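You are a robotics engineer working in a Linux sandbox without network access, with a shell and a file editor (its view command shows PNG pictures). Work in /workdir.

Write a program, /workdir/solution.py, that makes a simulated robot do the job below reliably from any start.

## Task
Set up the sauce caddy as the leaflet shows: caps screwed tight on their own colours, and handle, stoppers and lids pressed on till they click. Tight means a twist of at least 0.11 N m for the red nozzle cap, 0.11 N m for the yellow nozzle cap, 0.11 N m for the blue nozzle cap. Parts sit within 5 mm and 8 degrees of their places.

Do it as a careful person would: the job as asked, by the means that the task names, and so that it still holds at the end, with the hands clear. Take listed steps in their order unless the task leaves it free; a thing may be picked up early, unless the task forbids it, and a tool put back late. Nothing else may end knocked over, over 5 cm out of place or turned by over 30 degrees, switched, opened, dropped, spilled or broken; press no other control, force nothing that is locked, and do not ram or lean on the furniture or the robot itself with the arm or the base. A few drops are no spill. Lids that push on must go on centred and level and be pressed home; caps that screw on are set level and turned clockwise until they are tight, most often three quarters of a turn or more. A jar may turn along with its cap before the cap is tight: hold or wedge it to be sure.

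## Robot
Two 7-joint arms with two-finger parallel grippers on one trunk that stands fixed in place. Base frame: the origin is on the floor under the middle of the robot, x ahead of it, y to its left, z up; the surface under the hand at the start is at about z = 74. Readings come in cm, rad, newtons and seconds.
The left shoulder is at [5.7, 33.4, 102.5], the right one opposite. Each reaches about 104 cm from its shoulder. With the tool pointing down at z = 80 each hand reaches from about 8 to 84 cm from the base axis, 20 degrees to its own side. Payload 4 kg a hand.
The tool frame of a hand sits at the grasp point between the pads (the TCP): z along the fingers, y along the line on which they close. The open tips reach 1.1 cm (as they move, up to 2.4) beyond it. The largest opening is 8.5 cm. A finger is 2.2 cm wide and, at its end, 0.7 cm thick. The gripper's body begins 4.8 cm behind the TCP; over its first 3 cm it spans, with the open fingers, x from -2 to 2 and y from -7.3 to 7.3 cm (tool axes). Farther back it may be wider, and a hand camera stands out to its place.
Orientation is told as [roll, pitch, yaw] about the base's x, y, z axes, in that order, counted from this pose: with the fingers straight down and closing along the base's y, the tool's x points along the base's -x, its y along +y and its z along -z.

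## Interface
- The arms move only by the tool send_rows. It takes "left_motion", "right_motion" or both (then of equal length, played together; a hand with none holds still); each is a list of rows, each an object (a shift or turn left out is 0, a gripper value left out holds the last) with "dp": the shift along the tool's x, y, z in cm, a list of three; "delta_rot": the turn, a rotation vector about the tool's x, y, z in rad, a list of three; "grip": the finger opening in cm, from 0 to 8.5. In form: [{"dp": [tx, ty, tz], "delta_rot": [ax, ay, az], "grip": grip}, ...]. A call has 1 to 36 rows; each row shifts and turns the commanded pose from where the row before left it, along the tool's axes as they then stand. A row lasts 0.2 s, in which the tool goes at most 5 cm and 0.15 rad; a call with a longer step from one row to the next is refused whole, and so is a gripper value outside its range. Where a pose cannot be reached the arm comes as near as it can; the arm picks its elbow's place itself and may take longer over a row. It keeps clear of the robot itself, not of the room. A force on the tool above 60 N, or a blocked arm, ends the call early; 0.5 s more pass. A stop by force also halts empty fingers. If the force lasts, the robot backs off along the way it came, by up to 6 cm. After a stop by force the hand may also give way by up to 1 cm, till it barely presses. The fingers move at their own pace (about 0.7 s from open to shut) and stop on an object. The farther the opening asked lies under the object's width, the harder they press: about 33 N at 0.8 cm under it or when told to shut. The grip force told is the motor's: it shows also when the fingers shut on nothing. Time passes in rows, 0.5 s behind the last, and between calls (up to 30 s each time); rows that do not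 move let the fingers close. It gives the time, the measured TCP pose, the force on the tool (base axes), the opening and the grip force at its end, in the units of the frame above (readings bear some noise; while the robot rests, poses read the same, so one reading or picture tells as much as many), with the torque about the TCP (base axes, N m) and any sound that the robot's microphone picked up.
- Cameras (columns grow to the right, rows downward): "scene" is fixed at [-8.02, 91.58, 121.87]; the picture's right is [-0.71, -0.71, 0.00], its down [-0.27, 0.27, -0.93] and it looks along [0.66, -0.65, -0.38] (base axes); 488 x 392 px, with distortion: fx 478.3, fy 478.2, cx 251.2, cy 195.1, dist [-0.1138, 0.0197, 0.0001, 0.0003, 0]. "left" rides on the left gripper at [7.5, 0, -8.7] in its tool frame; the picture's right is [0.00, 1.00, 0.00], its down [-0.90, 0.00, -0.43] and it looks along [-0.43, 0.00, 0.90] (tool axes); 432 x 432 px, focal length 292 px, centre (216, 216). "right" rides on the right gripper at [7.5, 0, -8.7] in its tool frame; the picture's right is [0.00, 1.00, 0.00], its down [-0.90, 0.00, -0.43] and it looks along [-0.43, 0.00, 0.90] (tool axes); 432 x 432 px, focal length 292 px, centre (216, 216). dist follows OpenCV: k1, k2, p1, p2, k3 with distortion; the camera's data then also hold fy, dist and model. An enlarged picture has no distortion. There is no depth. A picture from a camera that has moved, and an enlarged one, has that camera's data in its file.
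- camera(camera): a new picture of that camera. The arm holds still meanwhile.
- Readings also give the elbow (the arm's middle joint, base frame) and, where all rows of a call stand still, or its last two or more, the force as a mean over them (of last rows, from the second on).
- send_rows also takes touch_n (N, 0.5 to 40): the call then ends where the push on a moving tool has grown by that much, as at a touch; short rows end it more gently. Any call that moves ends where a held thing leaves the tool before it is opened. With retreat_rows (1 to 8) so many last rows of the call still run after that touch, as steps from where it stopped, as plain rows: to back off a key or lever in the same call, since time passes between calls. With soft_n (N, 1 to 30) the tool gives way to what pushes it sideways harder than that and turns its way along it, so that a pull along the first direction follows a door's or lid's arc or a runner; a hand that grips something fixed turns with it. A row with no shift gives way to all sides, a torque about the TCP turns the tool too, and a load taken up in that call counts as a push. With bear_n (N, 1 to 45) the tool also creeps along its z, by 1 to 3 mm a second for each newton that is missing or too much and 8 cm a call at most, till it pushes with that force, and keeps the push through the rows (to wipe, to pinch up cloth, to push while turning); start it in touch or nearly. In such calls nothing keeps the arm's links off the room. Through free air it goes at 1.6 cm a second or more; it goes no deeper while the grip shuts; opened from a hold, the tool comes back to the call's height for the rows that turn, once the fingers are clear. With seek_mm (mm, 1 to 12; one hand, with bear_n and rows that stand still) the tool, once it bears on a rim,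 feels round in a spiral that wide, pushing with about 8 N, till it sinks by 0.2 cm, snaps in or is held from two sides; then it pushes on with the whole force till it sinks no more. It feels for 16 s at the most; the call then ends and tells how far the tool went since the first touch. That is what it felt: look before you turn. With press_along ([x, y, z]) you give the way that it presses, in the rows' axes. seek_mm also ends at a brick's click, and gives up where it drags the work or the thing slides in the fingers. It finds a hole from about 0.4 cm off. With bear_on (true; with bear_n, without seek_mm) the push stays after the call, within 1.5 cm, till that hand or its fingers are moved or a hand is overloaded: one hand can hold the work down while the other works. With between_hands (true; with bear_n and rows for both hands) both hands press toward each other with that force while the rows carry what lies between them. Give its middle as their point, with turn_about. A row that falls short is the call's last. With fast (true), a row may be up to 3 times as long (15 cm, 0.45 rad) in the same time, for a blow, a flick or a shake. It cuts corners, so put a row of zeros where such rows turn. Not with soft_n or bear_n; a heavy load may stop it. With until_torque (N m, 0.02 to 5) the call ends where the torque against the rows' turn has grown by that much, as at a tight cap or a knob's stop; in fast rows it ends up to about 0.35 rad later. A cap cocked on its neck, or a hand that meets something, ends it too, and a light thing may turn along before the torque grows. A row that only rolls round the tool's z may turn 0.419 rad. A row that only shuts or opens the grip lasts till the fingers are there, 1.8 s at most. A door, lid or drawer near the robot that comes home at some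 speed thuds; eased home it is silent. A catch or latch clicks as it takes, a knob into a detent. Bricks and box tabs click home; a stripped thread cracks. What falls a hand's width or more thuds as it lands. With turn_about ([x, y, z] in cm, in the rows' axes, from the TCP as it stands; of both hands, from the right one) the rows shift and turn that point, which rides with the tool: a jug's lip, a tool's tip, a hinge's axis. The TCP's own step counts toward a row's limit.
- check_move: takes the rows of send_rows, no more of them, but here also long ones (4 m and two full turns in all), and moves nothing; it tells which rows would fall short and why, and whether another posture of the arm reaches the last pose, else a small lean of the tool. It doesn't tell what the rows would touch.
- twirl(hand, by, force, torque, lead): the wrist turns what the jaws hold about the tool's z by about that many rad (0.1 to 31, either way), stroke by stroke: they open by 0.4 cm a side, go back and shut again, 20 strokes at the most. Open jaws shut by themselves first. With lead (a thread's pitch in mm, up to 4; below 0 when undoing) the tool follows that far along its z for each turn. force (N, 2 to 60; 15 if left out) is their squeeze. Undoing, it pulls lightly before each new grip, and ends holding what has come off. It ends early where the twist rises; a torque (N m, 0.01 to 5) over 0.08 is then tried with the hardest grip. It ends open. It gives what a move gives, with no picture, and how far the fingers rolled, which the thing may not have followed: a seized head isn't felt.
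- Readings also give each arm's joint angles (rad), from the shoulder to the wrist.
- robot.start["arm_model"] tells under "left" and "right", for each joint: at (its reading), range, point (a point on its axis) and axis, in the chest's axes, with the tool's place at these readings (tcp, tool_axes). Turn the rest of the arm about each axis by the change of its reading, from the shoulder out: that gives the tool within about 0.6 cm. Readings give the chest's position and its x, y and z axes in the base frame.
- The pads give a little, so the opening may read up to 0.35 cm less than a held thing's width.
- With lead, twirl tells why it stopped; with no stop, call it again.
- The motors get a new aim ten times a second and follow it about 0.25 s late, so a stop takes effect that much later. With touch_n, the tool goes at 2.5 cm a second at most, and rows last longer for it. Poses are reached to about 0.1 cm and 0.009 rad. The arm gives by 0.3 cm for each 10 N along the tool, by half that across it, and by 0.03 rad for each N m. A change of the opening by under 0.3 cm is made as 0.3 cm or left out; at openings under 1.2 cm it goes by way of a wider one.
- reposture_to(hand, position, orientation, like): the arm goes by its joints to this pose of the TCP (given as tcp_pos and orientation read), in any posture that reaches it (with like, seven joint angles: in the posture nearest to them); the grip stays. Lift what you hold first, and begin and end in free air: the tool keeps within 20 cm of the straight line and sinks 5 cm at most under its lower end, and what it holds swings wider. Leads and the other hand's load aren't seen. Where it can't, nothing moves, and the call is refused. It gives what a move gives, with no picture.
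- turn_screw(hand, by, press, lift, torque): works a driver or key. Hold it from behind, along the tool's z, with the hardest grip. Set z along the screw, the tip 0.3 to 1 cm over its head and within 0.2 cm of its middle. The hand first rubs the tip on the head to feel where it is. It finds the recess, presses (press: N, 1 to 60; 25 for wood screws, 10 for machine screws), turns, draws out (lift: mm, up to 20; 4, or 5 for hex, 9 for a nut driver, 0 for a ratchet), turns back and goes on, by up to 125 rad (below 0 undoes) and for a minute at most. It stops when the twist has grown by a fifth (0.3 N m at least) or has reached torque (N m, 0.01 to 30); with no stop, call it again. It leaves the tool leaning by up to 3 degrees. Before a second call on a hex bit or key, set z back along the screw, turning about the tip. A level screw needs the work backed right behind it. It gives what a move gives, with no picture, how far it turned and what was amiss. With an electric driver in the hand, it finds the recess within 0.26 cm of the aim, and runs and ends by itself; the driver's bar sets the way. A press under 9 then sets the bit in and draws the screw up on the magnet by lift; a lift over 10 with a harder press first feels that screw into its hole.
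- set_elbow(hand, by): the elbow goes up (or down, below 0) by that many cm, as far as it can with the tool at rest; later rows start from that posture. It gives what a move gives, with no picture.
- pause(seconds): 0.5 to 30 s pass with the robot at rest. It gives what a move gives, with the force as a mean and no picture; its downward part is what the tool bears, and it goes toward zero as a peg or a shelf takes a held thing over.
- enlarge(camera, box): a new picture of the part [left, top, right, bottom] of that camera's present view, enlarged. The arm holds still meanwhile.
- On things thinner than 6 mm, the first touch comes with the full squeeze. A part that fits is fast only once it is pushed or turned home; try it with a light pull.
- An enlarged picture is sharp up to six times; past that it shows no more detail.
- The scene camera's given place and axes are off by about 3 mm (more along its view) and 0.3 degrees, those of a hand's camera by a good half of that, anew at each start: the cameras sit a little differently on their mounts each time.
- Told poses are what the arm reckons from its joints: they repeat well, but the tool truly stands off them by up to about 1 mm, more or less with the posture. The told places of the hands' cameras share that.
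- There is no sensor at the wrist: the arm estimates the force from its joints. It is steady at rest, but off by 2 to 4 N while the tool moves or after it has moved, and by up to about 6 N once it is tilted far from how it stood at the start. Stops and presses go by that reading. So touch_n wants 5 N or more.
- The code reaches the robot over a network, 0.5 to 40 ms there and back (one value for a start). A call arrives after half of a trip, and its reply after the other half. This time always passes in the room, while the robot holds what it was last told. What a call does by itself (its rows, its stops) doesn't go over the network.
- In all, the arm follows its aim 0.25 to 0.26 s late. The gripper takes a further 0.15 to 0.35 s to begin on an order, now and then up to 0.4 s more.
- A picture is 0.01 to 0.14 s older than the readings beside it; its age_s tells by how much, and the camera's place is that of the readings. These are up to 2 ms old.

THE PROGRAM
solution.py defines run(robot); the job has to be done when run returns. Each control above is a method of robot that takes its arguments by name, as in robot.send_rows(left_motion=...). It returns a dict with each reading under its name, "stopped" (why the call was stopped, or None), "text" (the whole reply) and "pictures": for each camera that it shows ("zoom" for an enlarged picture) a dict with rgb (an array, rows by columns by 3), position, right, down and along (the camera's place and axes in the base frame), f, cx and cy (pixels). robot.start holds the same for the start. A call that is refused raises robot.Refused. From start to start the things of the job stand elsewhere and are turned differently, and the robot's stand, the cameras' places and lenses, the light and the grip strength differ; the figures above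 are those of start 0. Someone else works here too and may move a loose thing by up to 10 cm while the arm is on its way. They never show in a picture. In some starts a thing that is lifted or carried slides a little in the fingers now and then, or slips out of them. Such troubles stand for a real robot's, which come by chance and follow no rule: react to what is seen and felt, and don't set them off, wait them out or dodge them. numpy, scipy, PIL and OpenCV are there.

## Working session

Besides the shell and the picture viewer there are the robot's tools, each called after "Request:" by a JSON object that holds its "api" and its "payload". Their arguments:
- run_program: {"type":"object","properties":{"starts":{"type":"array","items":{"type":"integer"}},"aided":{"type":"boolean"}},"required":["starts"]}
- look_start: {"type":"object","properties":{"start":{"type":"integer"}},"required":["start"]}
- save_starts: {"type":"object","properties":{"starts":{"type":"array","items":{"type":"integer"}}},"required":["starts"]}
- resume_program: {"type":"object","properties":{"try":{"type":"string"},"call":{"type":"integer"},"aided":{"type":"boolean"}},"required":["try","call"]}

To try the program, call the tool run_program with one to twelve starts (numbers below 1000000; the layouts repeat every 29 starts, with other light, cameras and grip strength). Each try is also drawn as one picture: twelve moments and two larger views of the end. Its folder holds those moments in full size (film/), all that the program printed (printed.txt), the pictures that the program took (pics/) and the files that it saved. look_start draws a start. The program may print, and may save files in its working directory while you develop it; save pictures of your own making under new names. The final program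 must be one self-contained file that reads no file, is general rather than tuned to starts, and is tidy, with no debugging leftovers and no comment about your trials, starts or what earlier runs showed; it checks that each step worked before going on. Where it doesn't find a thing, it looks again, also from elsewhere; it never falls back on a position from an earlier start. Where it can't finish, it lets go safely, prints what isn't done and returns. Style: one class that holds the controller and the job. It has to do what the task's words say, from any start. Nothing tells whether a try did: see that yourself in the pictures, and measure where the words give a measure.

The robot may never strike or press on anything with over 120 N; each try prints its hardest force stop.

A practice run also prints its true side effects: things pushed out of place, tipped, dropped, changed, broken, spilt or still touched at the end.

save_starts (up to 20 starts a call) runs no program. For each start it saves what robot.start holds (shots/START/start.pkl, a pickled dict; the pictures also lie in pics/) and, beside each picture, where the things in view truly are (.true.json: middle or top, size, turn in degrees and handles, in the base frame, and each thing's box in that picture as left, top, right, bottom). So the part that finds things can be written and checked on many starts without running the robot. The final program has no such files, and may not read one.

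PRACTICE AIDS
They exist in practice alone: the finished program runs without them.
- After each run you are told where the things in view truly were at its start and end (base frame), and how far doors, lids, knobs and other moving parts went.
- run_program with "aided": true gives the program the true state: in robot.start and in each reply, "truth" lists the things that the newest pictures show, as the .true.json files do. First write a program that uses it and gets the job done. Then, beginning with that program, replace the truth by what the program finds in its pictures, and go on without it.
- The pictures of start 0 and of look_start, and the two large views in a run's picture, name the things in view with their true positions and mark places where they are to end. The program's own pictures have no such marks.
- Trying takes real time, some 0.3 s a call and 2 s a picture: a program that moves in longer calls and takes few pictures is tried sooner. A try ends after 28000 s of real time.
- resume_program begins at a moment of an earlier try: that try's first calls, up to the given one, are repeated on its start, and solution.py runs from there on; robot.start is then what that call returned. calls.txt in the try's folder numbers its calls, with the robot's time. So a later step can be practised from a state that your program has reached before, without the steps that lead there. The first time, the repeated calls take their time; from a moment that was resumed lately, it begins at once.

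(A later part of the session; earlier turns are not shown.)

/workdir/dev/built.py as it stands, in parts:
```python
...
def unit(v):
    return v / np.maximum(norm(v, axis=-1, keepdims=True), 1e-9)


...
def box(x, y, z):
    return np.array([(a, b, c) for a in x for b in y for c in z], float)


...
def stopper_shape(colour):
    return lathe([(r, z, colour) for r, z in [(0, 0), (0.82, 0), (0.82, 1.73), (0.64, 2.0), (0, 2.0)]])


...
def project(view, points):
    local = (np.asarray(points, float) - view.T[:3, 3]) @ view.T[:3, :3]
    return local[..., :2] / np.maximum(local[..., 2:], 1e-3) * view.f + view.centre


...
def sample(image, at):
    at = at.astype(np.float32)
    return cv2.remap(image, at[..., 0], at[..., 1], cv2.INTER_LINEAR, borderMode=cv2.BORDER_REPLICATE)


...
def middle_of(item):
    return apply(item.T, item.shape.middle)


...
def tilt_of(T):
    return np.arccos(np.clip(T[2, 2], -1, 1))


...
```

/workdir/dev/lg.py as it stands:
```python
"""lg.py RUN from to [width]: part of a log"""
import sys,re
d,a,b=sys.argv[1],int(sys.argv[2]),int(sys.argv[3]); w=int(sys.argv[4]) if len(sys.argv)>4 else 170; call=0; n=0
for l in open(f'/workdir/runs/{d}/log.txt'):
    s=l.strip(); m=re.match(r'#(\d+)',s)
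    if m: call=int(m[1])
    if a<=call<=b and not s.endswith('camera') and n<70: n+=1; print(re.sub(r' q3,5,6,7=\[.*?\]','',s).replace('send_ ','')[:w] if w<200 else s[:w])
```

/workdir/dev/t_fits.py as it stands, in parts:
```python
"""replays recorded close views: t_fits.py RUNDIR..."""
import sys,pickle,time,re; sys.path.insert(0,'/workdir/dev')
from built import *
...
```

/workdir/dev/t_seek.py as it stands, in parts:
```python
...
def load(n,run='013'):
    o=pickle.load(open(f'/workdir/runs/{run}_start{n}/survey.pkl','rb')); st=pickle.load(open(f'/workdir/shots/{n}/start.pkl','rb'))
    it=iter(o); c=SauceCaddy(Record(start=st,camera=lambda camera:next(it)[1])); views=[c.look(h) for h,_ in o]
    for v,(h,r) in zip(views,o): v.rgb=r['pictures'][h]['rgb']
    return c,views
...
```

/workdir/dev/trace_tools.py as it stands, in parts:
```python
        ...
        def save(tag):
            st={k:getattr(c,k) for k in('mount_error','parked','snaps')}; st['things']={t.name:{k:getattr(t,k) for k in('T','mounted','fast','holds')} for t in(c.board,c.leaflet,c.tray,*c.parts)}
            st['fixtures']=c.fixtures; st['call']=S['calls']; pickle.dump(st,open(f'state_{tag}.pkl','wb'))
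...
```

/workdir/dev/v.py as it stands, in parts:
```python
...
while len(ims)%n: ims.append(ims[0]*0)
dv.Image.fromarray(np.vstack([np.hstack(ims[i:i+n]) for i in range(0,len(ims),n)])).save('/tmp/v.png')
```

Request:
{"api": "run_program", "payload": {"starts": [87,89,90,91,93,95,96,100,103,104,105,106], "aided": true}}

```text
start 87: the program ran to its end; ended at 1360 s after 905 calls; force stops 0; side effects: none; picture: runs/024_start87/film.png
truly, at the start (base frame, cm): short orange divider middle [73.5, -6.3, 76.8], turned -78.0 degrees; short orange divider middle [76.5, -21.0, 76.8], turned -78.0 degrees; chilli sauce bottle middle [56.2, 42.6, 80.7], turned 176.0 degrees; peanut sauce bottle middle [58.0, 61.0, 76.5], turned 12.0 degrees; sweet soy sauce bottle middle [52.5, 23.3, 80.7], turned -32.0 degrees; green topping jar middle [52.4, -8.6, 78.2], turned -112.0 degrees; pink topping jar middle [64.5, -17.3, 78.2], turned -157.0 degrees; steel pepper shaker middle [66.9, -27.0, 79.2], turned 90.0 degrees; black carrying handle middle [69.6, -14.7, 81.0], turned -78.0 degrees; red nozzle cap middle [40.1, 10.8, 76.6], turned -121.0 degrees; red tip stopper middle [50.1, 4.9, 75.8], turned -8.0 degrees; yellow nozzle cap middle [43.7, 18.1, 76.9], turned 10.0 degrees; yellow tip stopper middle [50.0, 49.7, 75.8], turned 8.0 degrees; blue nozzle cap middle [43.5, 33.6, 76.9], turned 74.0 degrees; blue tip stopper middle [65.0, 41.9, 75.8], turned -81.0 degrees; green jar lid middle [54.9, -34.4, 75.4], turned -40.0 degrees
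truly, at the end (base frame, cm): short orange divider middle [59.0, 13.2, 77.2], turned 11.0 degrees; short orange divider middle [60.2, 7.3, 77.2], turned 11.0 degrees; chilli sauce bottle middle [61.4, 16.6, 81.1], turned 140.0 degrees; peanut sauce bottle middle [62.7, 11.0, 81.1], turned -51.0 degrees; sweet soy sauce bottle middle [63.8, 5.1, 81.1], turned -144.0 degrees; green topping jar middle [55.6, 15.7, 78.6], turned -111.0 degrees; pink topping jar middle [57.9, 3.6, 78.6], turned -103.0 degrees; steel pepper shaker middle [56.7, 9.8, 79.6], turned 84.0 degrees; black carrying handle middle [59.6, 10.2, 81.4], turned -79.0 degrees; red nozzle cap middle [61.4, 16.6, 88.0], turned 120.0 degrees; red tip stopper middle [61.4, 16.6, 89.7], turned -134.0 degrees; yellow nozzle cap middle [62.7, 11.0, 88.0], turned 178.0 degrees; yellow tip stopper middle [62.7, 11.0, 89.7], turned -165.0 degrees; blue nozzle cap middle [63.8, 5.1, 88.0], turned 159.0 degrees; blue tip stopper middle [63.8, 5.1, 89.7], turned -15.0 degrees; green jar lid middle [55.6, 15.7, 81.7], turned 11.0 degrees
The caddy is set up.
real 2095 s, robot 1360 s, calls 905

start 89: the program ran to its end; ended at 1442 s after 916 calls; force stops 0; side effects: none; picture: runs/024_start89/film.png
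truly, at the start (base frame, cm): short orange divider middle [74.4, -23.5, 76.8], turned -77.0 degrees; short orange divider middle [77.7, -38.1, 76.8], turned -77.0 degrees; chilli sauce bottle middle [37.9, 15.6, 80.7], turned 9.0 degrees; peanut sauce bottle middle [50.9, 27.5, 80.7], turned -138.0 degrees; sweet soy sauce bottle middle [60.3, 11.4, 80.7], turned -96.0 degrees; green topping jar middle [53.0, -32.7, 78.2], turned 84.0 degrees; pink topping jar middle [64.4, -39.2, 78.2], turned 117.0 degrees; steel pepper shaker middle [67.1, -45.8, 79.2], turned -172.0 degrees; black carrying handle middle [70.7, -32.0, 81.0], turned -77.0 degrees; red nozzle cap middle [61.4, 39.9, 76.1], turned 74.0 degrees; red tip stopper middle [51.1, -24.3, 75.8], turned 58.0 degrees; yellow nozzle cap middle [43.4, 0.4, 76.9], turned 113.0 degrees; yellow tip stopper middle [43.4, 27.5, 75.8], turned 85.0 degrees; blue nozzle cap middle [33.9, 22.7, 76.6], turned 63.0 degrees; blue tip stopper middle [35.9, 31.9, 75.0], turned -84.0 degrees; green jar lid middle [55.0, -41.7, 75.6], turned -114.0 degrees
truly, at the end (base frame, cm): short orange divider middle [60.7, -10.2, 77.2], turned 13.0 degrees; short orange divider middle [59.4, -4.4, 77.2], turned 13.0 degrees; chilli sauce bottle middle [61.8, -0.9, 81.1], turned -134.0 degrees; peanut sauce bottle middle [63.2, -6.7, 81.1], turned 79.0 degrees; sweet soy sauce bottle middle [64.3, -12.4, 81.1], turned 42.0 degrees; green topping jar middle [55.9, -2.1, 78.6], turned 98.0 degrees; pink topping jar middle [58.5, -13.8, 78.6], turned -96.0 degrees; steel pepper shaker middle [57.0, -8.0, 79.6], turned -60.0 degrees; black carrying handle middle [60.1, -7.3, 81.4], turned -77.0 degrees; red tip stopper middle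 [61.8, -0.9, 89.7], turned -23.0 degrees; yellow nozzle cap middle [63.2, -6.7, 88.0], turned -65.0 degrees; yellow tip stopper middle [63.2, -6.7, 89.7], turned -50.0 degrees; blue nozzle cap middle [64.3, -12.4, 88.0], turned 90.0 degrees; blue tip stopper middle [64.3, -12.4, 89.7], turned 53.0 degrees; green jar lid middle [55.9, -2.1, 81.7], turned -79.0 degrees; pink jar lid middle [58.5, -13.8, 81.7], turned -165.0 degrees
Setback: the fingers met something at the blue stopper.
The caddy is set up.
real 2296 s, robot 1442 s, calls 916

start 90: the program ran to its end; ended at 1417 s after 946 calls; force stops 0; side effects: none; picture: runs/024_start90/film.png
truly, at the start (base frame, cm): short orange divider middle [73.1, -6.1, 76.8], turned -75.0 degrees; short orange divider middle [76.9, -20.6, 76.8], turned -75.0 degrees; chilli sauce bottle middle [41.3, 58.3, 76.4], turned -165.0 degrees; peanut sauce bottle middle [73.8, 41.5, 76.4], turned 100.0 degrees; sweet soy sauce bottle middle [60.7, 25.2, 80.7], turned 34.0 degrees; green topping jar middle [47.0, 4.3, 78.2], turned -119.0 degrees; pink topping jar middle [65.3, -18.5, 78.2], turned 21.0 degrees; steel pepper shaker middle [66.9, -27.2, 79.2], turned 95.0 degrees; black carrying handle middle [69.6, -14.7, 81.0], turned -75.0 degrees; red nozzle cap middle [35.3, 23.6, 76.7], turned -116.0 degrees; red tip stopper middle [66.4, 15.4, 75.8], turned -173.0 degrees; yellow nozzle cap middle [45.5, 12.7, 76.9], turned 153.0 degrees; yellow tip stopper middle [40.2, 42.9, 75.8], turned 73.0 degrees; blue nozzle cap middle [44.9, 32.3, 76.9], turned -117.0 degrees; blue tip stopper middle [52.9, 38.1, 75.8], turned -166.0 degrees; green jar lid middle [57.5, -18.1, 75.6], turned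 108.0 degrees
truly, at the end (base frame, cm): short orange divider middle [57.5, 12.5, 77.2], turned -165.0 degrees; short orange divider middle [59.1, 6.8, 77.2], turned 15.0 degrees; chilli sauce bottle middle [59.8, 16.1, 81.1], turned 52.0 degrees; peanut sauce bottle middle [61.3, 10.5, 81.1], turned 79.0 degrees; sweet soy sauce bottle middle [62.8, 4.7, 81.1], turned -51.0 degrees; green topping jar middle [53.8, 15.0, 78.6], turned -123.0 degrees; pink topping jar middle [56.9, 3.0, 78.6], turned 91.0 degrees; steel pepper shaker middle [55.4, 8.8, 79.6], turned -164.0 degrees; black carrying handle middle [58.3, 9.6, 81.4], turned -75.0 degrees; red nozzle cap middle [59.8, 16.1, 88.0], turned 126.0 degrees; red tip stopper middle [59.8, 16.1, 89.7], turned 154.0 degrees; yellow nozzle cap middle [61.3, 10.5, 88.0], turned 146.0 degrees; yellow tip stopper middle [61.3, 10.5, 89.7], turned 60.0 degrees; blue nozzle cap middle [62.8, 4.7, 88.0], turned 136.0 degrees; blue tip stopper middle [62.8, 4.7, 89.7], turned 54.0 degrees; green jar lid middle [53.8, 15.0, 81.7], turned -110.0 degrees
The caddy is set up.
real 2143 s, robot 1417 s, calls 946

start 91: the program ran to its end; ended at 1308 s after 869 calls; force stops 0; side effects: none; picture: runs/024_start91/film.png
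truly, at the start (base frame, cm): short orange divider middle [70.1, -14.3, 76.8], turned -77.0 degrees; short orange divider middle [73.4, -29.0, 76.8], turned -77.0 degrees; chilli sauce bottle middle [58.8, 42.1, 80.7], turned 68.0 degrees; peanut sauce bottle middle [33.8, 21.0, 80.7], turned -25.0 degrees; sweet soy sauce bottle middle [44.5, -3.0, 80.7], turned -116.0 degrees; green topping jar middle [58.6, -15.7, 78.2], turned -41.0 degrees; pink topping jar middle [48.4, -39.7, 78.2], turned 101.0 degrees; steel pepper shaker middle [47.5, -25.1, 79.2], turned -171.0 degrees; black carrying handle middle [66.4, -22.8, 81.0], turned -77.0 degrees; red nozzle cap middle [31.9, 35.2, 76.9], turned 123.0 degrees; red tip stopper middle [47.9, -10.0, 75.8], turned 85.0 degrees; yellow nozzle cap middle [66.8, 5.1, 76.9], turned 169.0 degrees; yellow tip stopper middle [53.8, 36.3, 75.8], turned -97.0 degrees; blue nozzle cap middle [46.9, 33.9, 76.9], turned -159.0 degrees; blue tip stopper middle [56.8, 30.5, 75.8], turned 1.0 degrees; green jar lid middle [68.5, -38.7, 75.5], turned 174.0 degrees
truly, at the end (base frame, cm): short orange divider middle [56.5, -1.0, 77.2], turned 13.0 degrees; short orange divider middle [55.3, 4.8, 77.2], turned 12.0 degrees; chilli sauce bottle middle [57.6, 8.3, 81.1], turned 128.0 degrees; peanut sauce bottle middle [58.9, 2.5, 81.1], turned 99.0 degrees; sweet soy sauce bottle middle [60.0, -3.3, 81.1], turned 31.0 degrees; green topping jar middle [51.6, 7.2, 78.6], turned 85.0 degrees; pink topping jar middle [54.5, -4.8, 78.6], turned -137.0 degrees; steel pepper shaker middle [52.9, 1.2, 79.6], turned 95.0 degrees; black carrying handle middle [55.9, 1.9, 81.4], turned -78.0 degrees; red nozzle cap middle [57.6,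 8.3, 88.0], turned -160.0 degrees; red tip stopper middle [57.6, 8.3, 89.7], turned -45.0 degrees; yellow nozzle cap middle [58.9, 2.5, 88.0], turned -174.0 degrees; yellow tip stopper middle [58.9, 2.5, 89.7], turned 41.0 degrees; blue nozzle cap middle [60.0, -3.3, 88.0], turned -47.0 degrees; blue tip stopper middle [60.0, -3.3, 89.7], turned 71.0 degrees; green jar lid middle [51.6, 7.2, 81.7], turned -138.0 degrees
The caddy is set up.
real 2250 s, robot 1308 s, calls 869

start 93: the program ran to its end; ended at 1551 s after 1027 calls; force stops 0; side effects: none; picture: runs/024_start93/film.png
truly, at the start (base frame, cm): short orange divider middle [55.6, -24.7, 76.8], turned -92.0 degrees; short orange divider middle [55.0, -39.7, 76.8], turned -92.0 degrees; chilli sauce bottle middle [70.0, 23.2, 76.3], turned 83.0 degrees; peanut sauce bottle middle [44.1, 28.9, 80.7], turned 157.0 degrees; sweet soy sauce bottle middle [54.3, 12.9, 80.7], turned 133.0 degrees; green topping jar middle [56.8, -10.0, 78.2], turned 41.0 degrees; pink topping jar middle [34.7, -44.4, 78.2], turned 177.0 degrees; steel pepper shaker middle [41.8, -38.2, 79.2], turned 68.0 degrees; black carrying handle middle [49.8, -32.0, 81.0], turned -92.0 degrees; red nozzle cap middle [27.9, 9.3, 76.6], turned 126.0 degrees; red tip stopper middle [56.4, 1.4, 75.8], turned -51.0 degrees; yellow nozzle cap middle [40.4, 10.7, 76.9], turned -18.0 degrees; yellow tip stopper middle [31.8, 35.4, 75.8], turned -94.0 degrees; blue nozzle cap middle [27.0, 1.1, 76.5], turned -86.0 degrees; blue tip stopper middle [52.6, 35.8, 75.8], turned -37.0 degrees; green jar lid middle [32.4, -35.6, 75.6], turned -172.0 degrees
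truly, at the end (base frame, cm): short orange divider middle [46.1, -8.2, 77.2], turned 178.0 degrees; short orange divider middle [46.3, -2.3, 77.2], turned -2.0 degrees; chilli sauce bottle middle [49.5, 0.5, 81.1], turned -165.0 degrees; peanut sauce bottle middle [49.5, -5.6, 81.1], turned 168.0 degrees; sweet soy sauce bottle middle [49.0, -11.3, 81.1], turned 110.0 degrees; green topping jar middle [43.4, 1.0, 78.6], turned 148.0 degrees; pink topping jar middle [43.0, -11.2, 78.6], turned 111.0 degrees; steel pepper shaker middle [43.1, -5.0, 79.6], turned -128.0 degrees; black carrying handle middle [46.2, -5.3, 81.4], turned 88.0 degrees; red nozzle cap middle [49.5, 0.5, 88.0], turned -156.0 degrees; red tip stopper middle [49.5, 0.5, 89.7], turned -92.0 degrees; yellow nozzle cap middle [49.5, -5.6, 88.0], turned 159.0 degrees; yellow tip stopper middle [49.5, -5.6, 89.7], turned -126.0 degrees; blue nozzle cap middle [49.0, -11.3, 88.0], turned 26.0 degrees; blue tip stopper middle [49.0, -11.3, 89.7], turned -43.0 degrees; green jar lid middle [43.4, 1.0, 81.7], turned -44.0 degrees
Setback: the chilli bottle slipped out of the hand.
Setback: the yellow stopper slipped out of the hand.
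The caddy is set up.
real 2383 s, robot 1551 s, calls 1027

start 95: the program ran to its end; ended at 1462 s after 974 calls; force stops 0; side effects: none; picture: runs/024_start95/film.png
truly, at the start (base frame, cm): short orange divider middle [60.5, -22.5, 76.8], turned -97.0 degrees; short orange divider middle [58.6, -37.4, 76.8], turned -97.0 degrees; chilli sauce bottle middle [67.3, 25.2, 80.7], turned -128.0 degrees; peanut sauce bottle middle [61.8, 37.1, 80.7], turned 18.0 degrees; sweet soy sauce bottle middle [62.8, -4.7, 80.7], turned -20.0 degrees; green topping jar middle [40.0, 9.3, 78.2], turned 105.0 degrees; pink topping jar middle [52.7, -42.6, 78.2], turned 174.0 degrees; steel pepper shaker middle [37.7, -33.9, 79.2], turned -21.0 degrees; black carrying handle middle [54.1, -29.2, 81.0], turned -97.0 degrees; red nozzle cap middle [52.3, 37.5, 76.9], turned -11.0 degrees; red tip stopper middle [54.5, 12.3, 75.8], turned 110.0 degrees; yellow nozzle cap middle [39.8, -5.9, 76.9], turned -5.0 degrees; yellow tip stopper middle [38.5, 23.2, 75.8], turned 155.0 degrees; blue nozzle cap middle [43.2, 42.4, 76.6], turned 44.0 degrees; blue tip stopper middle [72.5, 30.9, 74.8], turned 76.0 degrees; green jar lid middle [34.8, -24.4, 75.6], turned -77.0 degrees
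truly, at the end (base frame, cm): short orange divider middle [52.4, -5.3, 77.2], turned 173.0 degrees; short orange divider middle [53.1, 0.6, 77.2], turned -7.0 degrees; chilli sauce bottle middle [56.5, 3.1, 81.1], turned -162.0 degrees; peanut sauce bottle middle [55.8, -2.8, 81.1], turned 82.0 degrees; sweet soy sauce bottle middle [55.2, -8.6, 81.1], turned 136.0 degrees; green topping jar middle [50.5, 4.2, 78.6], turned -128.0 degrees; pink topping jar middle [49.0, -7.9, 78.6], turned -67.0 degrees; steel pepper shaker middle [49.7, -2.0, 79.6], turned 125.0 degrees; black carrying handle middle [52.7, -2.4, 81.4], turned -97.0 degrees; red nozzle cap middle [56.5, 3.1, 88.0], turned -163.0 degrees; red tip stopper middle [56.5, 3.1, 89.7], turned 109.0 degrees; yellow nozzle cap middle [55.8, -2.8, 88.0], turned 147.0 degrees; yellow tip stopper middle [55.8, -2.8, 89.7], turned -148.0 degrees; blue nozzle cap middle [55.2, -8.6, 88.0], turned -41.0 degrees; blue tip stopper middle [55.2, -8.6, 89.7], turned 106.0 degrees; green jar lid middle [50.5, 4.2, 81.7], turned 31.0 degrees
Setback: the blue stopper does not go into its place.
The caddy is set up.
real 2611 s, robot 1462 s, calls 974

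start 96: the program ran to its end; ended at 1398 s after 902 calls; force stops 0; side effects: none; picture: runs/024_start96/film.png
truly, at the start (base frame, cm): short orange divider middle [71.3, -27.2, 76.8], turned -86.0 degrees; short orange divider middle [72.3, -42.1, 76.8], turned -86.0 degrees; chilli sauce bottle middle [63.4, 17.2, 80.7], turned 153.0 degrees; peanut sauce bottle middle [42.9, 21.8, 80.7], turned -28.0 degrees; sweet soy sauce bottle middle [51.0, 4.5, 80.7], turned -171.0 degrees; green topping jar middle [53.6, -29.2, 78.2], turned 19.0 degrees; pink topping jar middle [45.5, -45.4, 78.2], turned -171.0 degrees; steel pepper shaker middle [60.3, -48.5, 79.2], turned -178.0 degrees; black carrying handle middle [66.3, -35.0, 81.0], turned -86.0 degrees; red nozzle cap middle [42.6, 14.0, 76.9], turned -166.0 degrees; red tip stopper middle [71.2, -1.5, 75.8], turned -47.0 degrees; yellow nozzle cap middle [44.2, -10.4, 76.9], turned 69.0 degrees; yellow tip stopper middle [43.8, 27.6, 75.8], turned 4.0 degrees; blue nozzle cap middle [42.9, 6.3, 76.9], turned 76.0 degrees; blue tip stopper middle [59.9, 34.7, 74.8], turned -176.0 degrees; green jar lid middle [44.4, -37.3, 75.6], turned 165.0 degrees
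truly, at the end (base frame, cm): short orange divider middle [60.1, -11.8, 77.2], turned 4.0 degrees; short orange divider middle [59.7, -5.9, 77.2], turned 3.0 degrees; chilli sauce bottle middle [62.4, -2.7, 81.1], turned 64.0 degrees; peanut sauce bottle middle [63.1, -8.6, 81.1], turned -159.0 degrees; sweet soy sauce bottle middle [63.3, -14.5, 81.1], turned 49.0 degrees; green topping jar middle [56.5, -3.0, 78.6], turned 22.0 degrees; pink topping jar middle [57.4, -14.9, 78.6], turned -47.0 degrees; steel pepper shaker middle [57.0, -9.1, 79.6], turned 172.0 degrees; black carrying handle middle [59.9, -8.8, 81.4], turned -86.0 degrees; red tip stopper middle [62.4, -2.7, 89.7], turned -107.0 degrees; yellow nozzle cap middle [63.1, -8.6, 88.0], turned -45.0 degrees; blue nozzle cap middle [63.3, -14.5, 88.0], turned 44.0 degrees; blue tip stopper middle [63.3, -14.5, 89.7], turned -2.0 degrees; green jar lid middle [56.5, -3.0, 81.7], turned -117.0 degrees; pink jar lid middle [57.4, -14.9, 81.7], turned 112.0 degrees; chicken dumpling pack middle [50.3, -76.1, 76.0], turned -83.0 degrees
Setback: the fingers missed the yellow cap.
The caddy is set up.
real 2213 s, robot 1398 s, calls 902

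start 100: the program ran to its end; ended at 1323 s after 872 calls; force stops 0; side effects: none; picture: runs/024_start100/film.png
truly, at the start (base frame, cm): short orange divider middle [60.7, -28.6, 76.8], turned -89.0 degrees; short orange divider middle [61.1, -43.6, 76.8], turned -89.0 degrees; chilli sauce bottle middle [55.6, 35.2, 79.9], turned -171.0 degrees; peanut sauce bottle middle [46.9, 21.9, 80.7], turned 78.0 degrees; sweet soy sauce bottle middle [56.9, 12.4, 80.7], turned 98.0 degrees; green topping jar middle [39.6, -10.1, 78.2], turned -7.0 degrees; pink topping jar middle [39.2, -37.0, 78.2], turned -79.0 degrees; steel pepper shaker middle [35.5, -46.1, 79.2], turned -19.0 degrees; black carrying handle middle [55.4, -36.2, 81.0], turned -89.0 degrees; red nozzle cap middle [35.8, 33.5, 76.5], turned -155.0 degrees; red tip stopper middle [54.8, 5.8, 75.8], turned 76.0 degrees; yellow nozzle cap middle [37.7, -2.1, 76.9], turned -121.0 degrees; yellow tip stopper middle [43.8, 15.9, 75.8], turned -6.0 degrees; blue nozzle cap middle [30.7, 2.3, 76.6], turned -169.0 degrees; blue tip stopper middle [39.4, 21.1, 75.8], turned 33.0 degrees; green jar lid middle [31.9, -14.2, 75.5], turned 60.0 degrees
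truly, at the end (base frame, cm): chilli sauce bottle middle [52.8, -3.8, 81.1], turned 111.0 degrees; peanut sauce bottle middle [53.0, -9.7, 81.1], turned -171.0 degrees; sweet soy sauce bottle middle [53.1, -15.6, 81.1], turned -125.0 degrees; green topping jar middle [46.7, -3.7, 78.6], turned 96.0 degrees; pink topping jar middle [47.2, -15.7, 78.6], turned -151.0 degrees; steel pepper shaker middle [46.8, -9.8, 79.6], turned -124.0 degrees; black carrying handle middle [50.0, -9.8, 81.4], turned 91.0 degrees; red nozzle cap middle [52.8, -3.8, 88.0], turned -100.0 degrees; red tip stopper middle [52.8, -3.8, 89.7], turned 2.0 degrees; yellow nozzle cap middle [53.0, -9.7, 88.0], turned -71.0 degrees; yellow tip stopper middle [53.0, -9.7, 89.7], turned -56.0 degrees; blue nozzle cap middle [53.1, -15.6, 88.0], turned -47.0 degrees; blue tip stopper middle [53.1, -15.6, 89.7], turned -129.0 degrees; green jar lid middle [46.7, -3.7, 81.7], turned -172.0 degrees; pink jar lid middle [47.2, -15.7, 81.7], turned -143.0 degrees; chicken dumpling pack middle [37.8, -76.6, 76.0], turned -86.0 degrees
The caddy is set up.
real 2042 s, robot 1323 s, calls 872

start 103: the program ran to its end; ended at 1429 s after 930 calls; force stops 0; side effects: none; picture: runs/024_start103/film.png
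truly, at the start (base frame, cm): short orange divider middle [66.5, -24.4, 76.8], turned -85.0 degrees; short orange divider middle [67.8, -39.3, 76.8], turned -85.0 degrees; chilli sauce bottle middle [62.7, 19.2, 80.7], turned 174.0 degrees; peanut sauce bottle middle [40.9, 28.4, 80.7], turned -124.0 degrees; sweet soy sauce bottle middle [41.8, 0.9, 80.7], turned 69.0 degrees; green topping jar middle [40.1, -13.0, 78.2], turned -164.0 degrees; pink topping jar middle [43.3, -35.4, 78.2], turned 83.0 degrees; steel pepper shaker middle [55.1, -39.8, 79.2], turned 78.0 degrees; black carrying handle middle [61.7, -32.3, 81.0], turned -85.0 degrees; red nozzle cap middle [42.3, 36.7, 76.5], turned 112.0 degrees; red tip stopper middle [64.2, -9.8, 75.8], turned 18.0 degrees; yellow nozzle cap middle [40.2, 7.9, 76.9], turned 0.0 degrees; yellow tip stopper middle [48.1, 25.3, 75.8], turned -145.0 degrees; blue nozzle cap middle [55.2, 30.6, 76.9], turned -40.0 degrees; blue tip stopper middle [34.4, 32.3, 75.8], turned -50.0 degrees; green jar lid middle [52.8, -48.5, 75.6], turned -107.0 degrees
truly, at the end (base frame, cm): short orange divider middle [54.9, -9.4, 77.2], turned 5.0 degrees; short orange divider middle [54.4, -3.4, 77.2], turned 5.0 degrees; chilli sauce bottle middle [57.2, -0.3, 81.1], turned 108.0 degrees; peanut sauce bottle middle [57.6, -6.2, 81.1], turned -23.0 degrees; sweet soy sauce bottle middle [58.1, -12.0, 81.1], turned -150.0 degrees; green topping jar middle [51.1, -0.7, 78.6], turned -64.0 degrees; pink topping jar middle [52.2, -12.8, 78.6], turned 16.0 degrees; steel pepper shaker middle [51.6, -6.7, 79.6], turned 36.0 degrees; black carrying handle middle [54.6, -6.4, 81.4], turned 95.0 degrees; red nozzle cap middle [57.2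, -0.3, 88.0], turned 61.0 degrees; red tip stopper middle [57.2, -0.3, 89.7], turned -45.0 degrees; yellow nozzle cap middle [57.6, -6.2, 88.0], turned 128.0 degrees; yellow tip stopper middle [57.6, -6.2, 89.7], turned -97.0 degrees; blue nozzle cap middle [58.1, -12.0, 88.0], turned -170.0 degrees; blue tip stopper middle [58.1, -12.0, 89.7], turned 149.0 degrees; green jar lid middle [51.1, -0.7, 81.7], turned -59.0 degrees
Setback: the fingers missed the yellow cap.
The caddy is set up.
real 2255 s, robot 1429 s, calls 930

start 104: the program ran to its end; ended at 1397 s after 887 calls; force stops 0; side effects: none; picture: runs/024_start104/film.png
truly, at the start (base frame, cm): short orange divider middle [59.5, -20.5, 76.8], turned -86.0 degrees; short orange divider middle [60.5, -35.4, 76.8], turned -86.0 degrees; chilli sauce bottle middle [40.1, 25.8, 80.7], turned -100.0 degrees; peanut sauce bottle middle [48.7, 23.1, 80.7], turned 82.0 degrees; sweet soy sauce bottle middle [34.5, 17.3, 80.7], turned 27.0 degrees; green topping jar middle [35.2, 3.2, 78.2], turned -6.0 degrees; pink topping jar middle [47.8, -48.9, 76.4], turned 177.0 degrees; steel pepper shaker middle [36.7, -42.8, 79.2], turned 19.0 degrees; black carrying handle middle [54.5, -28.3, 81.0], turned -86.0 degrees; red nozzle cap middle [37.0, 40.2, 76.6], turned -175.0 degrees; red tip stopper middle [39.0, 9.5, 75.8], turned -172.0 degrees; yellow nozzle cap middle [53.2, 12.6, 76.9], turned 41.0 degrees; yellow tip stopper middle [41.2, 33.8, 75.8], turned 144.0 degrees; blue nozzle cap middle [29.4, 27.7, 76.9], turned -169.0 degrees; blue tip stopper middle [48.8, 29.9, 75.8], turned 161.0 degrees; green jar lid middle [32.1, -25.9, 75.6], turned -46.0 degrees
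truly, at the end (base frame, cm): short orange divider middle [48.0, -5.2, 77.2], turned -176.0 degrees; short orange divider middle [47.6, 0.8, 77.2], turned 4.0 degrees; chilli sauce bottle middle [50.5, 3.7, 81.1], turned 173.0 degrees; peanut sauce bottle middle [50.9, -2.1, 81.1], turned -171.0 degrees; sweet soy sauce bottle middle [51.2, -8.0, 81.1], turned 120.0 degrees; green topping jar middle [44.4, 3.4, 78.6], turned 48.0 degrees; pink topping jar middle [45.1, -8.5, 78.6], turned 72.0 degrees; steel pepper shaker middle [44.8, -2.4, 79.6], turned -177.0 degrees; black carrying handle middle [47.8, -2.3, 81.4], turned 94.0 degrees; red tip stopper middle [50.5, 3.7, 89.7], turned -21.0 degrees; yellow nozzle cap middle [50.9, -2.1, 88.0], turned 147.0 degrees; blue nozzle cap middle [51.2, -8.0, 88.0], turned 57.0 degrees; blue tip stopper middle [51.2, -8.0, 89.7], turned 84.0 degrees; green jar lid middle [44.4, 3.4, 81.7], turned 81.0 degrees; pink jar lid middle [45.1, -8.5, 81.7], turned -37.0 degrees; chicken dumpling pack middle [39.0, -69.6, 76.0], turned -83.0 degrees
The caddy is set up.
real 2098 s, robot 1397 s, calls 887

start 105: the program ran to its end; ended at 1451 s after 936 calls; force stops 0; side effects: none; picture: runs/024_start105/film.png
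truly, at the start (base frame, cm): short orange divider middle [55.9, -28.7, 76.8], turned -100.0 degrees; short orange divider middle [53.2, -43.4, 76.8], turned -100.0 degrees; chilli sauce bottle middle [61.6, 19.3, 80.7], turned 128.0 degrees; peanut sauce bottle middle [62.5, 28.7, 80.7], turned 95.0 degrees; sweet soy sauce bottle middle [39.7, 9.3, 80.7], turned 147.0 degrees; green topping jar middle [44.6, -23.7, 78.2], turned -6.0 degrees; pink topping jar middle [44.6, -36.6, 78.2], turned 78.0 degrees; steel pepper shaker middle [28.2, -54.7, 76.3], turned 173.0 degrees; black carrying handle middle [49.1, -35.1, 81.0], turned -100.0 degrees; red nozzle cap middle [54.1, 31.8, 76.9], turned 61.0 degrees; red tip stopper middle [42.2, 3.1, 75.8], turned -165.0 degrees; yellow nozzle cap middle [34.5, -14.1, 76.9], turned -124.0 degrees; yellow tip stopper middle [46.5, 27.6, 75.8], turned -59.0 degrees; blue nozzle cap middle [40.2, 22.5, 76.9], turned -42.0 degrees; blue tip stopper middle [36.2, 29.0, 75.0], turned -39.0 degrees; green jar lid middle [35.0, -30.9, 75.6], turned -100.0 degrees
truly, at the end (base frame, cm): short orange divider middle [48.5, -11.1, 77.2], turned 170.0 degrees; short orange divider middle [49.5, -5.1, 77.2], turned -10.0 degrees; chilli sauce bottle middle [53.0, -2.9, 81.1], turned 66.0 degrees; peanut sauce bottle middle [52.1, -8.6, 81.1], turned 29.0 degrees; sweet soy sauce bottle middle [51.0, -14.5, 81.1], turned -96.0 degrees; green topping jar middle [47.0, -1.7, 78.6], turned 119.0 degrees; pink topping jar middle [44.9, -13.4, 78.6], turned -9.0 degrees; steel pepper shaker middle [46.0, -7.7, 79.6], turned 145.0 degrees; black carrying handle middle [49.0, -8.1, 81.4], turned -100.0 degrees; red nozzle cap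 middle [53.0, -2.9, 88.0], turned 178.0 degrees; red tip stopper middle [53.0, -2.9, 89.7], turned 127.0 degrees; yellow nozzle cap middle [52.1, -8.6, 88.0], turned -168.0 degrees; yellow tip stopper middle [52.1, -8.6, 89.7], turned 116.0 degrees; blue nozzle cap middle [51.0, -14.5, 88.0], turned -37.0 degrees; blue tip stopper middle [51.0, -14.5, 89.7], turned 72.0 degrees; green jar lid middle [47.0, -1.7, 81.7], turned 24.0 degrees
Setback: the soy bottle slipped out of the hand.
The caddy is set up.
real 2304 s, robot 1451 s, calls 936

start 106: the program ran to its end; ended at 1339 s after 883 calls; force stops 0; side effects: none; picture: runs/024_start106/film.png
truly, at the start (base frame, cm): short orange divider middle [59.6, -26.9, 76.8], turned -93.0 degrees; short orange divider middle [58.9, -41.9, 76.8], turned -93.0 degrees; chilli sauce bottle middle [38.8, 32.0, 80.7], turned -32.0 degrees; peanut sauce bottle middle [51.3, 22.6, 80.7], turned 12.0 degrees; sweet soy sauce bottle middle [35.4, -2.0, 80.7], turned 97.0 degrees; green topping jar middle [48.4, -20.7, 78.2], turned -96.0 degrees; pink topping jar middle [47.3, -31.5, 78.2], turned -39.0 degrees; steel pepper shaker middle [37.7, -37.9, 79.2], turned -102.0 degrees; black carrying handle middle [53.7, -34.2, 81.0], turned -93.0 degrees; red nozzle cap middle [53.3, 33.7, 76.9], turned -46.0 degrees; red tip stopper middle [36.3, -11.2, 75.8], turned -162.0 degrees; yellow nozzle cap middle [52.6, 12.3, 76.9], turned 83.0 degrees; yellow tip stopper middle [36.1, 17.2, 75.8], turned 82.0 degrees; blue nozzle cap middle [39.3, 24.0, 76.9], turned 11.0 degrees; blue tip stopper middle [34.0, 6.5, 75.8], turned -71.0 degrees; green jar lid middle [33.8, -47.2, 75.6], turned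 -141.0 degrees
truly, at the end (base frame, cm): short orange divider middle [50.0, -10.5, 77.2], turned 177.0 degrees; short orange divider middle [50.3, -4.5, 77.2], turned -3.0 degrees; chilli sauce bottle middle [53.5, -1.7, 81.1], turned -127.0 degrees; peanut sauce bottle middle [53.1, -7.7, 81.1], turned -39.0 degrees; sweet soy sauce bottle middle [53.0, -13.5, 81.1], turned -110.0 degrees; green topping jar middle [47.4, -1.4, 78.6], turned -59.0 degrees; pink topping jar middle [46.9, -13.3, 78.6], turned -117.0 degrees; steel pepper shaker middle [47.1, -7.3, 79.6], turned 47.0 degrees; black carrying handle middle [50.1, -7.5, 81.4], turned 87.0 degrees; red nozzle cap middle [53.5, -1.7, 88.0], turned 67.0 degrees; red tip stopper middle [53.5, -1.7, 89.7], turned 70.0 degrees; yellow nozzle cap middle [53.1, -7.7, 88.0], turned 22.0 degrees; yellow tip stopper middle [53.1, -7.7, 89.7], turned 140.0 degrees; blue nozzle cap middle [53.0, -13.5, 88.0], turned -95.0 degrees; blue tip stopper middle [53.0, -13.5, 89.7], turned 134.0 degrees; green jar lid middle [47.4, -1.4, 81.7], turned 18.0 degrees
Setback: the fingers missed the blue cap.
The caddy is set up.
real 2244 s, robot 1339 s, calls 883
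```

```bash
cd /workdir && mkdir -p dev/v024 && cp dev/{core,parts,kin,head,arm,see,plan,job}.py dev/v024/; for s in 89 95 96 103 106; do python3 dev/rep.py runs/024_start$s | grep -v "^twist\|^snaps" | cut -c1-170; done
```

```text
== runs/024_start89 END 2295.8497865200043 1441.9
632 [yellow stopper] #632 send_ l n5 {'bear_n': 45} t1015 [63.47 -7.86 93.28|t11 y100] w0.0 F[1.2, -1.5, 2.9] e124 stops so far: 1 stopped in row 5 (left hand): the arm w
699 [blue stopper] #699 send_ l n10 {'touch_n': 10} t1114 [36.38 31.17 77.38|t20 y121] w3.33 F[0.1, -0.2, 0.0] e132 stops so far: 1 stopped in row 10 (left hand): the for
699 [blue stopper] ! pick RuntimeError('the fingers met something at the blue stopper')
699 [blue stopper] ! bring RuntimeError('the fingers met something at the blue stopper')
699 [blue stopper] > recover False @1781s
702 [blue stopper] > relocate blue stopper False @1785s
811 [pink jar] = refit pink jar True m0.55 [64.43 -39.15 74.80|t0 y-164] err 0.03,0.05,0.00 t0/0
== runs/024_start95 END 2611.123918533325 1462.0
226 [yellow cap] = refit peanut bottle True m0.47 [55.77 -2.64 75.24|t0 y14] err 0.07,0.06,0.09 t0/0
459 [blue cap] = refit soy bottle True m0.51 [55.06 -8.61 75.23|t0 y23] err 0.06,-0.01,0.08 t0/0
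652 [blue stopper] = next_move {hand=left width=1.65 opening=3.35 tilt=1.30 tool=[71.39 31.16 76.84|t16 y166] local=[1.40 0.00 2.49|t74 y0] cost=5.14 goal=[55.05 -8.55 88
688 [blue stopper] = refit_load blue stopper True m0.96 [55.11 -8.53 92.16|t0 y23] err 0.01,-0.03,0.16 t0/180 [1.26 -0.00 2.43|t74 y0]
691 [blue stopper] = refit_load blue stopper True m0.96 [55.01 -8.54 90.79|t0 y22] err 0.01,0.06,0.09 t0/180 [1.24 0.01 2.42|t74 y0]
698 [blue stopper] = refit_load blue stopper True m0.96 [55.11 -8.51 90.75|t0 y23] err 0.00,-0.00,0.05 t0/180 [1.28 -0.01 2.44|t74 y0]
701 [blue stopper] #701 send_ l n5 {'bear_n': 10, 'seek_mm': 4} t1035 [53.31 -9.24 92.02|t75 y22] w1.63 F[1.1, 1.6, 10.3] e123 the left tool went since the first touch: [
705 [blue stopper] = refit_load blue stopper True m0.94 [55.17 -8.46 90.82|t0 y22] err -0.03,0.04,0.12 t0/180 [1.23 -0.01 2.43|t74 y0]
709 [blue stopper] #709 send_ l n5 {'bear_n': 10, 'seek_mm': 4} t1057 [53.29 -9.30 92.02|t75 y23] w1.63 F[0.9, 3.4, 8.7] e123 the left tool went since the first touch: [0
713 [blue stopper] = refit_load blue stopper True m0.95 [55.11 -8.50 90.67|t0 y22] err 0.01,-0.01,0.07 t0/180 [1.26 -0.00 2.43|t74 y0]
717 [blue stopper] #717 send_ l n5 {'bear_n': 10, 'seek_mm': 4} t1079 [53.44 -9.31 92.04|t75 y23] w1.63 F[1.4, 3.3, 7.0] e123 the left tool went since the first touch: [0
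718 [blue stopper] ! place RuntimeError('the blue stopper does not go into its place')
718 [blue stopper] ! bring RuntimeError('the blue stopper does not go into its place')
718 [blue stopper] > recover False @1917s
718 [blue stopper] > put_down left False @1917s
741 [blue stopper] > relocate blue stopper False @1958s
755 [blue stopper] = next_move {hand=left width=1.65 opening=3.35 tilt=1.57 tool=[73.08 30.69 76.66|t0 y165] local=[-1.40 0.00 1.84|t90 y-0] cost=7.76 goal=[55.13 -8.54 8
783 [blue stopper] = refit blue stopper True m0.86 [55.51 -8.28 88.61|t0 y33] err 0.41,0.32,-0.19 t0/0
== runs/024_start96 END 2213.0837149620056 1397.6
213 [yellow cap] ! pick RuntimeError('the fingers missed the yellow cap')
213 [yellow cap] ! bring RuntimeError('the fingers missed the yellow cap')
213 [yellow cap] > recover False @489s
216 [yellow cap] > relocate yellow cap False @492s
654 [red stopper] = refit red stopper True m0.60 [62.34 -2.97 88.63|t0 y-167] err 0.04,-0.27,-0.17 t0/0
715 [blue stopper] = refit blue stopper True m0.96 [63.09 -14.79 88.62|t0 y-107] err -0.11,-0.39,-0.18 t0/0
== runs/024_start103 END 2255.0870513916016 1429.4
210 [yellow cap] ! pick RuntimeError('the fingers missed the yellow cap')
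210 [yellow cap] ! bring RuntimeError('the fingers missed the yellow cap')
210 [yellow cap] > recover False @497s
213 [yellow cap] > relocate yellow cap False @499s
751 [blue stopper] #751 send_ l n5 {'bear_n': 45} t1170 [58.59 -13.08 93.29|t12 y90] w0.0 F[1.9, 3.2, -0.7] e127 stops so far: 1 stopped in row 5 (left hand): the arm was
== runs/024_start106 END 2243.755481481552 1339.0
457 [blue cap] ! pick RuntimeError('the fingers missed the blue cap')
457 [blue cap] ! bring RuntimeError('the fingers missed the blue cap')
457 [blue cap] > recover False @1174s
460 [blue cap] > relocate blue cap False @1176s
706 [blue stopper] = refit blue stopper True m0.53 [52.77 -13.39 88.61|t0 y127] err -0.13,0.11,-0.19 t0/0
```

```bash
cd /workdir && python3 dev/lg.py 024_start89 622 637 199 | cut -c1-199; grep "#632 " runs/024_start89/log.txt | cut -c120-300; echo; python3 dev/lg.py 024_start89 697 699 130;  python3 dev/lg.py 024_start89 710 713 130 | grep "seek blue"; echo; python3 dev/lg.py 024_start96 208 213 130;  python3 dev/lg.py 024_start96 222 228 130 | grep "seek y"; python3 dev/lg.py 024_start103 205 226 130 | grep "seek y\|refit y"; python3 dev/lg.py 024_start106 450 472 130 | grep "seek b\|refit b"; echo; python3 dev/lg.py 024_start95 645 687 150 | grep -v "^#"; ls runs/024_start95/zoom*
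```

```text
= refit peanut bottle True m0.63 [62.99 -6.67 75.24|t0 y93] err -0.01,0.04,0.09 t0/0
#624 l n10 {'touch_n': 10} t1006 [63.04 -7.15 93.73|t10 y100] w0.0 F[2.6, -2.1, 0.1] e124
#625 l n2  t1007 [63.18 -7.16 93.81|t10 y100] w0.0 F[2.1, -3.4, 0.8] e124
#626 l n2  t1008 [63.11 -7.29 93.81|t10 y100] w0.0 F[1.1, -2.9, -0.4] e124
#627 l n2  t1009 [63.06 -7.10 93.69|t10 y100] w0.0 F[-0.6, -2.7, 0.8] e124
#629 l n4 {'touch_n': 6} t1010 [63.11 -7.47 93.35|t10 y100] w0.0 F[0.1, -2.2, 0.4] e124 stopped in row 4 (left hand): the force on the tool changed by as much as was asked; the commanded p
#630 l n5 {'bear_n': 18} t1012 [63.18 -7.54 93.30|t10 y100] w0.0 F[-1.8, 0.7, 17.2] e124
#631 l n5 {'bear_n': 30} t1013 [63.28 -7.68 93.18|t11 y100] w0.0 F[-2.1, 0.8, 29.0] e124
#632 l n5 {'bear_n': 45} t1015 [63.47 -7.86 93.28|t11 y100] w0.0 F[1.2, -1.5, 2.9] e124 stops so far: 1 stopped in row 5 (left hand): the arm was blocked; the commanded pose is now the mea
#634 l n4  t1017 [63.55 -7.90 93.26|t12 y100] w0.0 F[-1.0, -2.1, 10.1] e125 stops so far: 1
#635 l n5 {'bear_n': 2} t1018 [63.49 -7.85 93.27|t11 y100] w0.0 F[-0.4, -1.5, 2.7] e124 stops so far: 1
#637 l n4  t1020 [63.44 -7.79 97.17|t11 y100] w0.0 F[3.0, -2.0, 0.5] e125 heard: snap stops so far: 1
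STATE red stopper after call 637
> persist red stopper @1642s
> bring red stopper @1642s
1.4, 0.6] stops so far: 1 stopped in row 5 (left hand): the arm was blocked; the commanded pose is now the mea

= refit blue stopper True m0.98 [35.88 31.82 74.00|t0 y-139] err -0.02,-0.08,0.00 t0/0
#699 l n10 {'touch_n': 10} t1114 [36.38 31.17 77.38|t20 y121] w3.33 F[0.1, -0.2, 0.0] e132 stops so far: 1 stopped in row 10 (left
! pick RuntimeError('the fingers met something at the blue stopper')
! bring RuntimeError('the fingers met something at the blue stopper')
> recover False @1781s
= seek blue stopper q0.98 [35.81 31.84 74.00|t0 y-15] err -0.09,-0.06,0.00 t0/0 0.2s

#208 r n21  t319 [44.19 -10.43 85.42|t0 y-129] w5.52 F[-0.3, 1.3, 0.9] e138
= refit yellow cap True m0.80 [44.25 -10.50 74.80|t0 y-129] err 0.05,-0.10,-0.00 t0/0
#211 r n10 {'touch_n': 10} t323 [44.25 -10.54 77.44|t0 y-128] w5.52 F[-1.1, 1.8, 0.9] e134
#212 r n1  t324 [44.25 -10.54 77.45|t0 y-128] w0.0 F[-1.2, 1.9, 0.9] e134
#213 r n1  t326 [44.25 -10.54 77.45|t0 y-128] w5.56 F[-1.0, 1.9, 0.9] e134
! pick RuntimeError('the fingers missed the yellow cap')
! bring RuntimeError('the fingers missed the yellow cap')
> recover False @489s
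= seek yellow cap q0.80 [48.13 -2.63 74.80|t0 y-160] err 0.03,-0.13,0.00 t0/0 0.2s
= refit yellow cap True m0.86 [40.21 7.79 74.80|t0 y-89] err 0.01,-0.11,-0.00 t0/0
= refit blue cap True m0.84 [39.25 23.89 74.80|t0 y-49] err -0.05,-0.11,-0.00 t0/0
= seek blue cap q0.80 [45.35 26.79 74.80|t0 y-75] err -0.05,-0.01,0.00 t0/0 0.2s

STATE blue stopper after call 645
> persist blue stopper @1623s
> bring blue stopper @1623s
= refit blue stopper True m1.00 [73.35 30.67 74.82|t90 y166] err -0.12,0.02,0.02 t90/90
= check_ends blue stopper kept err -0.12,0.02,0.02 t90/90
= next_move {hand=left width=1.65 opening=3.35 tilt=1.30 tool=[71.39 31.16 76.84|t16 y166] local=[1.40 0.00 2.49|t74 y0] cost=5.14 goal=[55.05 -8.55 8
> pick blue stopper {hand=left width=1.65 opening=3.35 tilt=1.30 tool=[71.39 31.16 76.84|t16 y166] local=[1.40 0.00 2.49|t74 y0] cost=5.14 goal=[55.05
= refit blue stopper True m0.98 [73.52 30.65 74.82|t90 y166] err 0.05,-0.01,0.02 t90/90
= pick True 37.2s
> place left None @1670s
runs/024_start95/zoom0566.pkl
runs/024_start95/zoom0611.pkl
runs/024_start95/zoom0652.pkl
runs/024_start95/zoom0755.pkl
```

```bash
cd /workdir && cat > /tmp/r.py <<'E'
import sys; sys.path.insert(0,'/workdir/dev')
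from t_fits import *
import glob
ims=[]
for f in sorted(glob.glob('/workdir/runs/02[34]*/zoom*.pkl')):
    r=pickle.load(open(f,'rb')); view=Record(**r['view'],image=(r['image']/100).astype(np.float32)); part=Record(shape=stopper_shape('red'),T=r['T'])
    if tilt_of(part.T)<.5: continue
    axis, ray = part.T[:3, 2], view.T[:3, 3] - middle_of(part)
    frame = np.array([axis * np.sign(axis @ ray), unit(np.cross(axis, ray)), Z])
    points = box((.88,1,1.12), (-.65, -.27, .27, .65), (0,)) @ frame; at=project(view, middle_of(part) + points.reshape(3, 4, 3))
    values = sample(cv2.GaussianBlur(view.image, None, 2), at).max(2); q=(values[:, 1:3].mean(1) / values[:, ::3].min(1))
    im=(view.image*190).clip(0,255).astype(np.uint8)
    for u in at.reshape(-1,2): cv2.circle(im,tuple(u.astype(int)),1,(255,0,255),-1)
    m=project(view,middle_of(part)).astype(int); im=im[m[1]-115:m[1]+115,m[0]-115:m[0]+115].copy()
    cv2.putText(im,f"{f[-15:-13]}:{f[-8:-4]} q{q.min():.2f} c{abs(axis@unit(ray)):.2f}",(2,14),0,.5,(255,0,0),1); ims.append(im)
while len(ims)%6: ims.append(ims[0]*0)
dv.Image.fromarray(np.vstack([np.hstack(ims[i:i+6]) for i in range(0,len(ims),6)])).save('/tmp/v.png')
E
OMP_NUM_THREADS=1 python3 /tmp/r.py
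```

```text
(no output)
```

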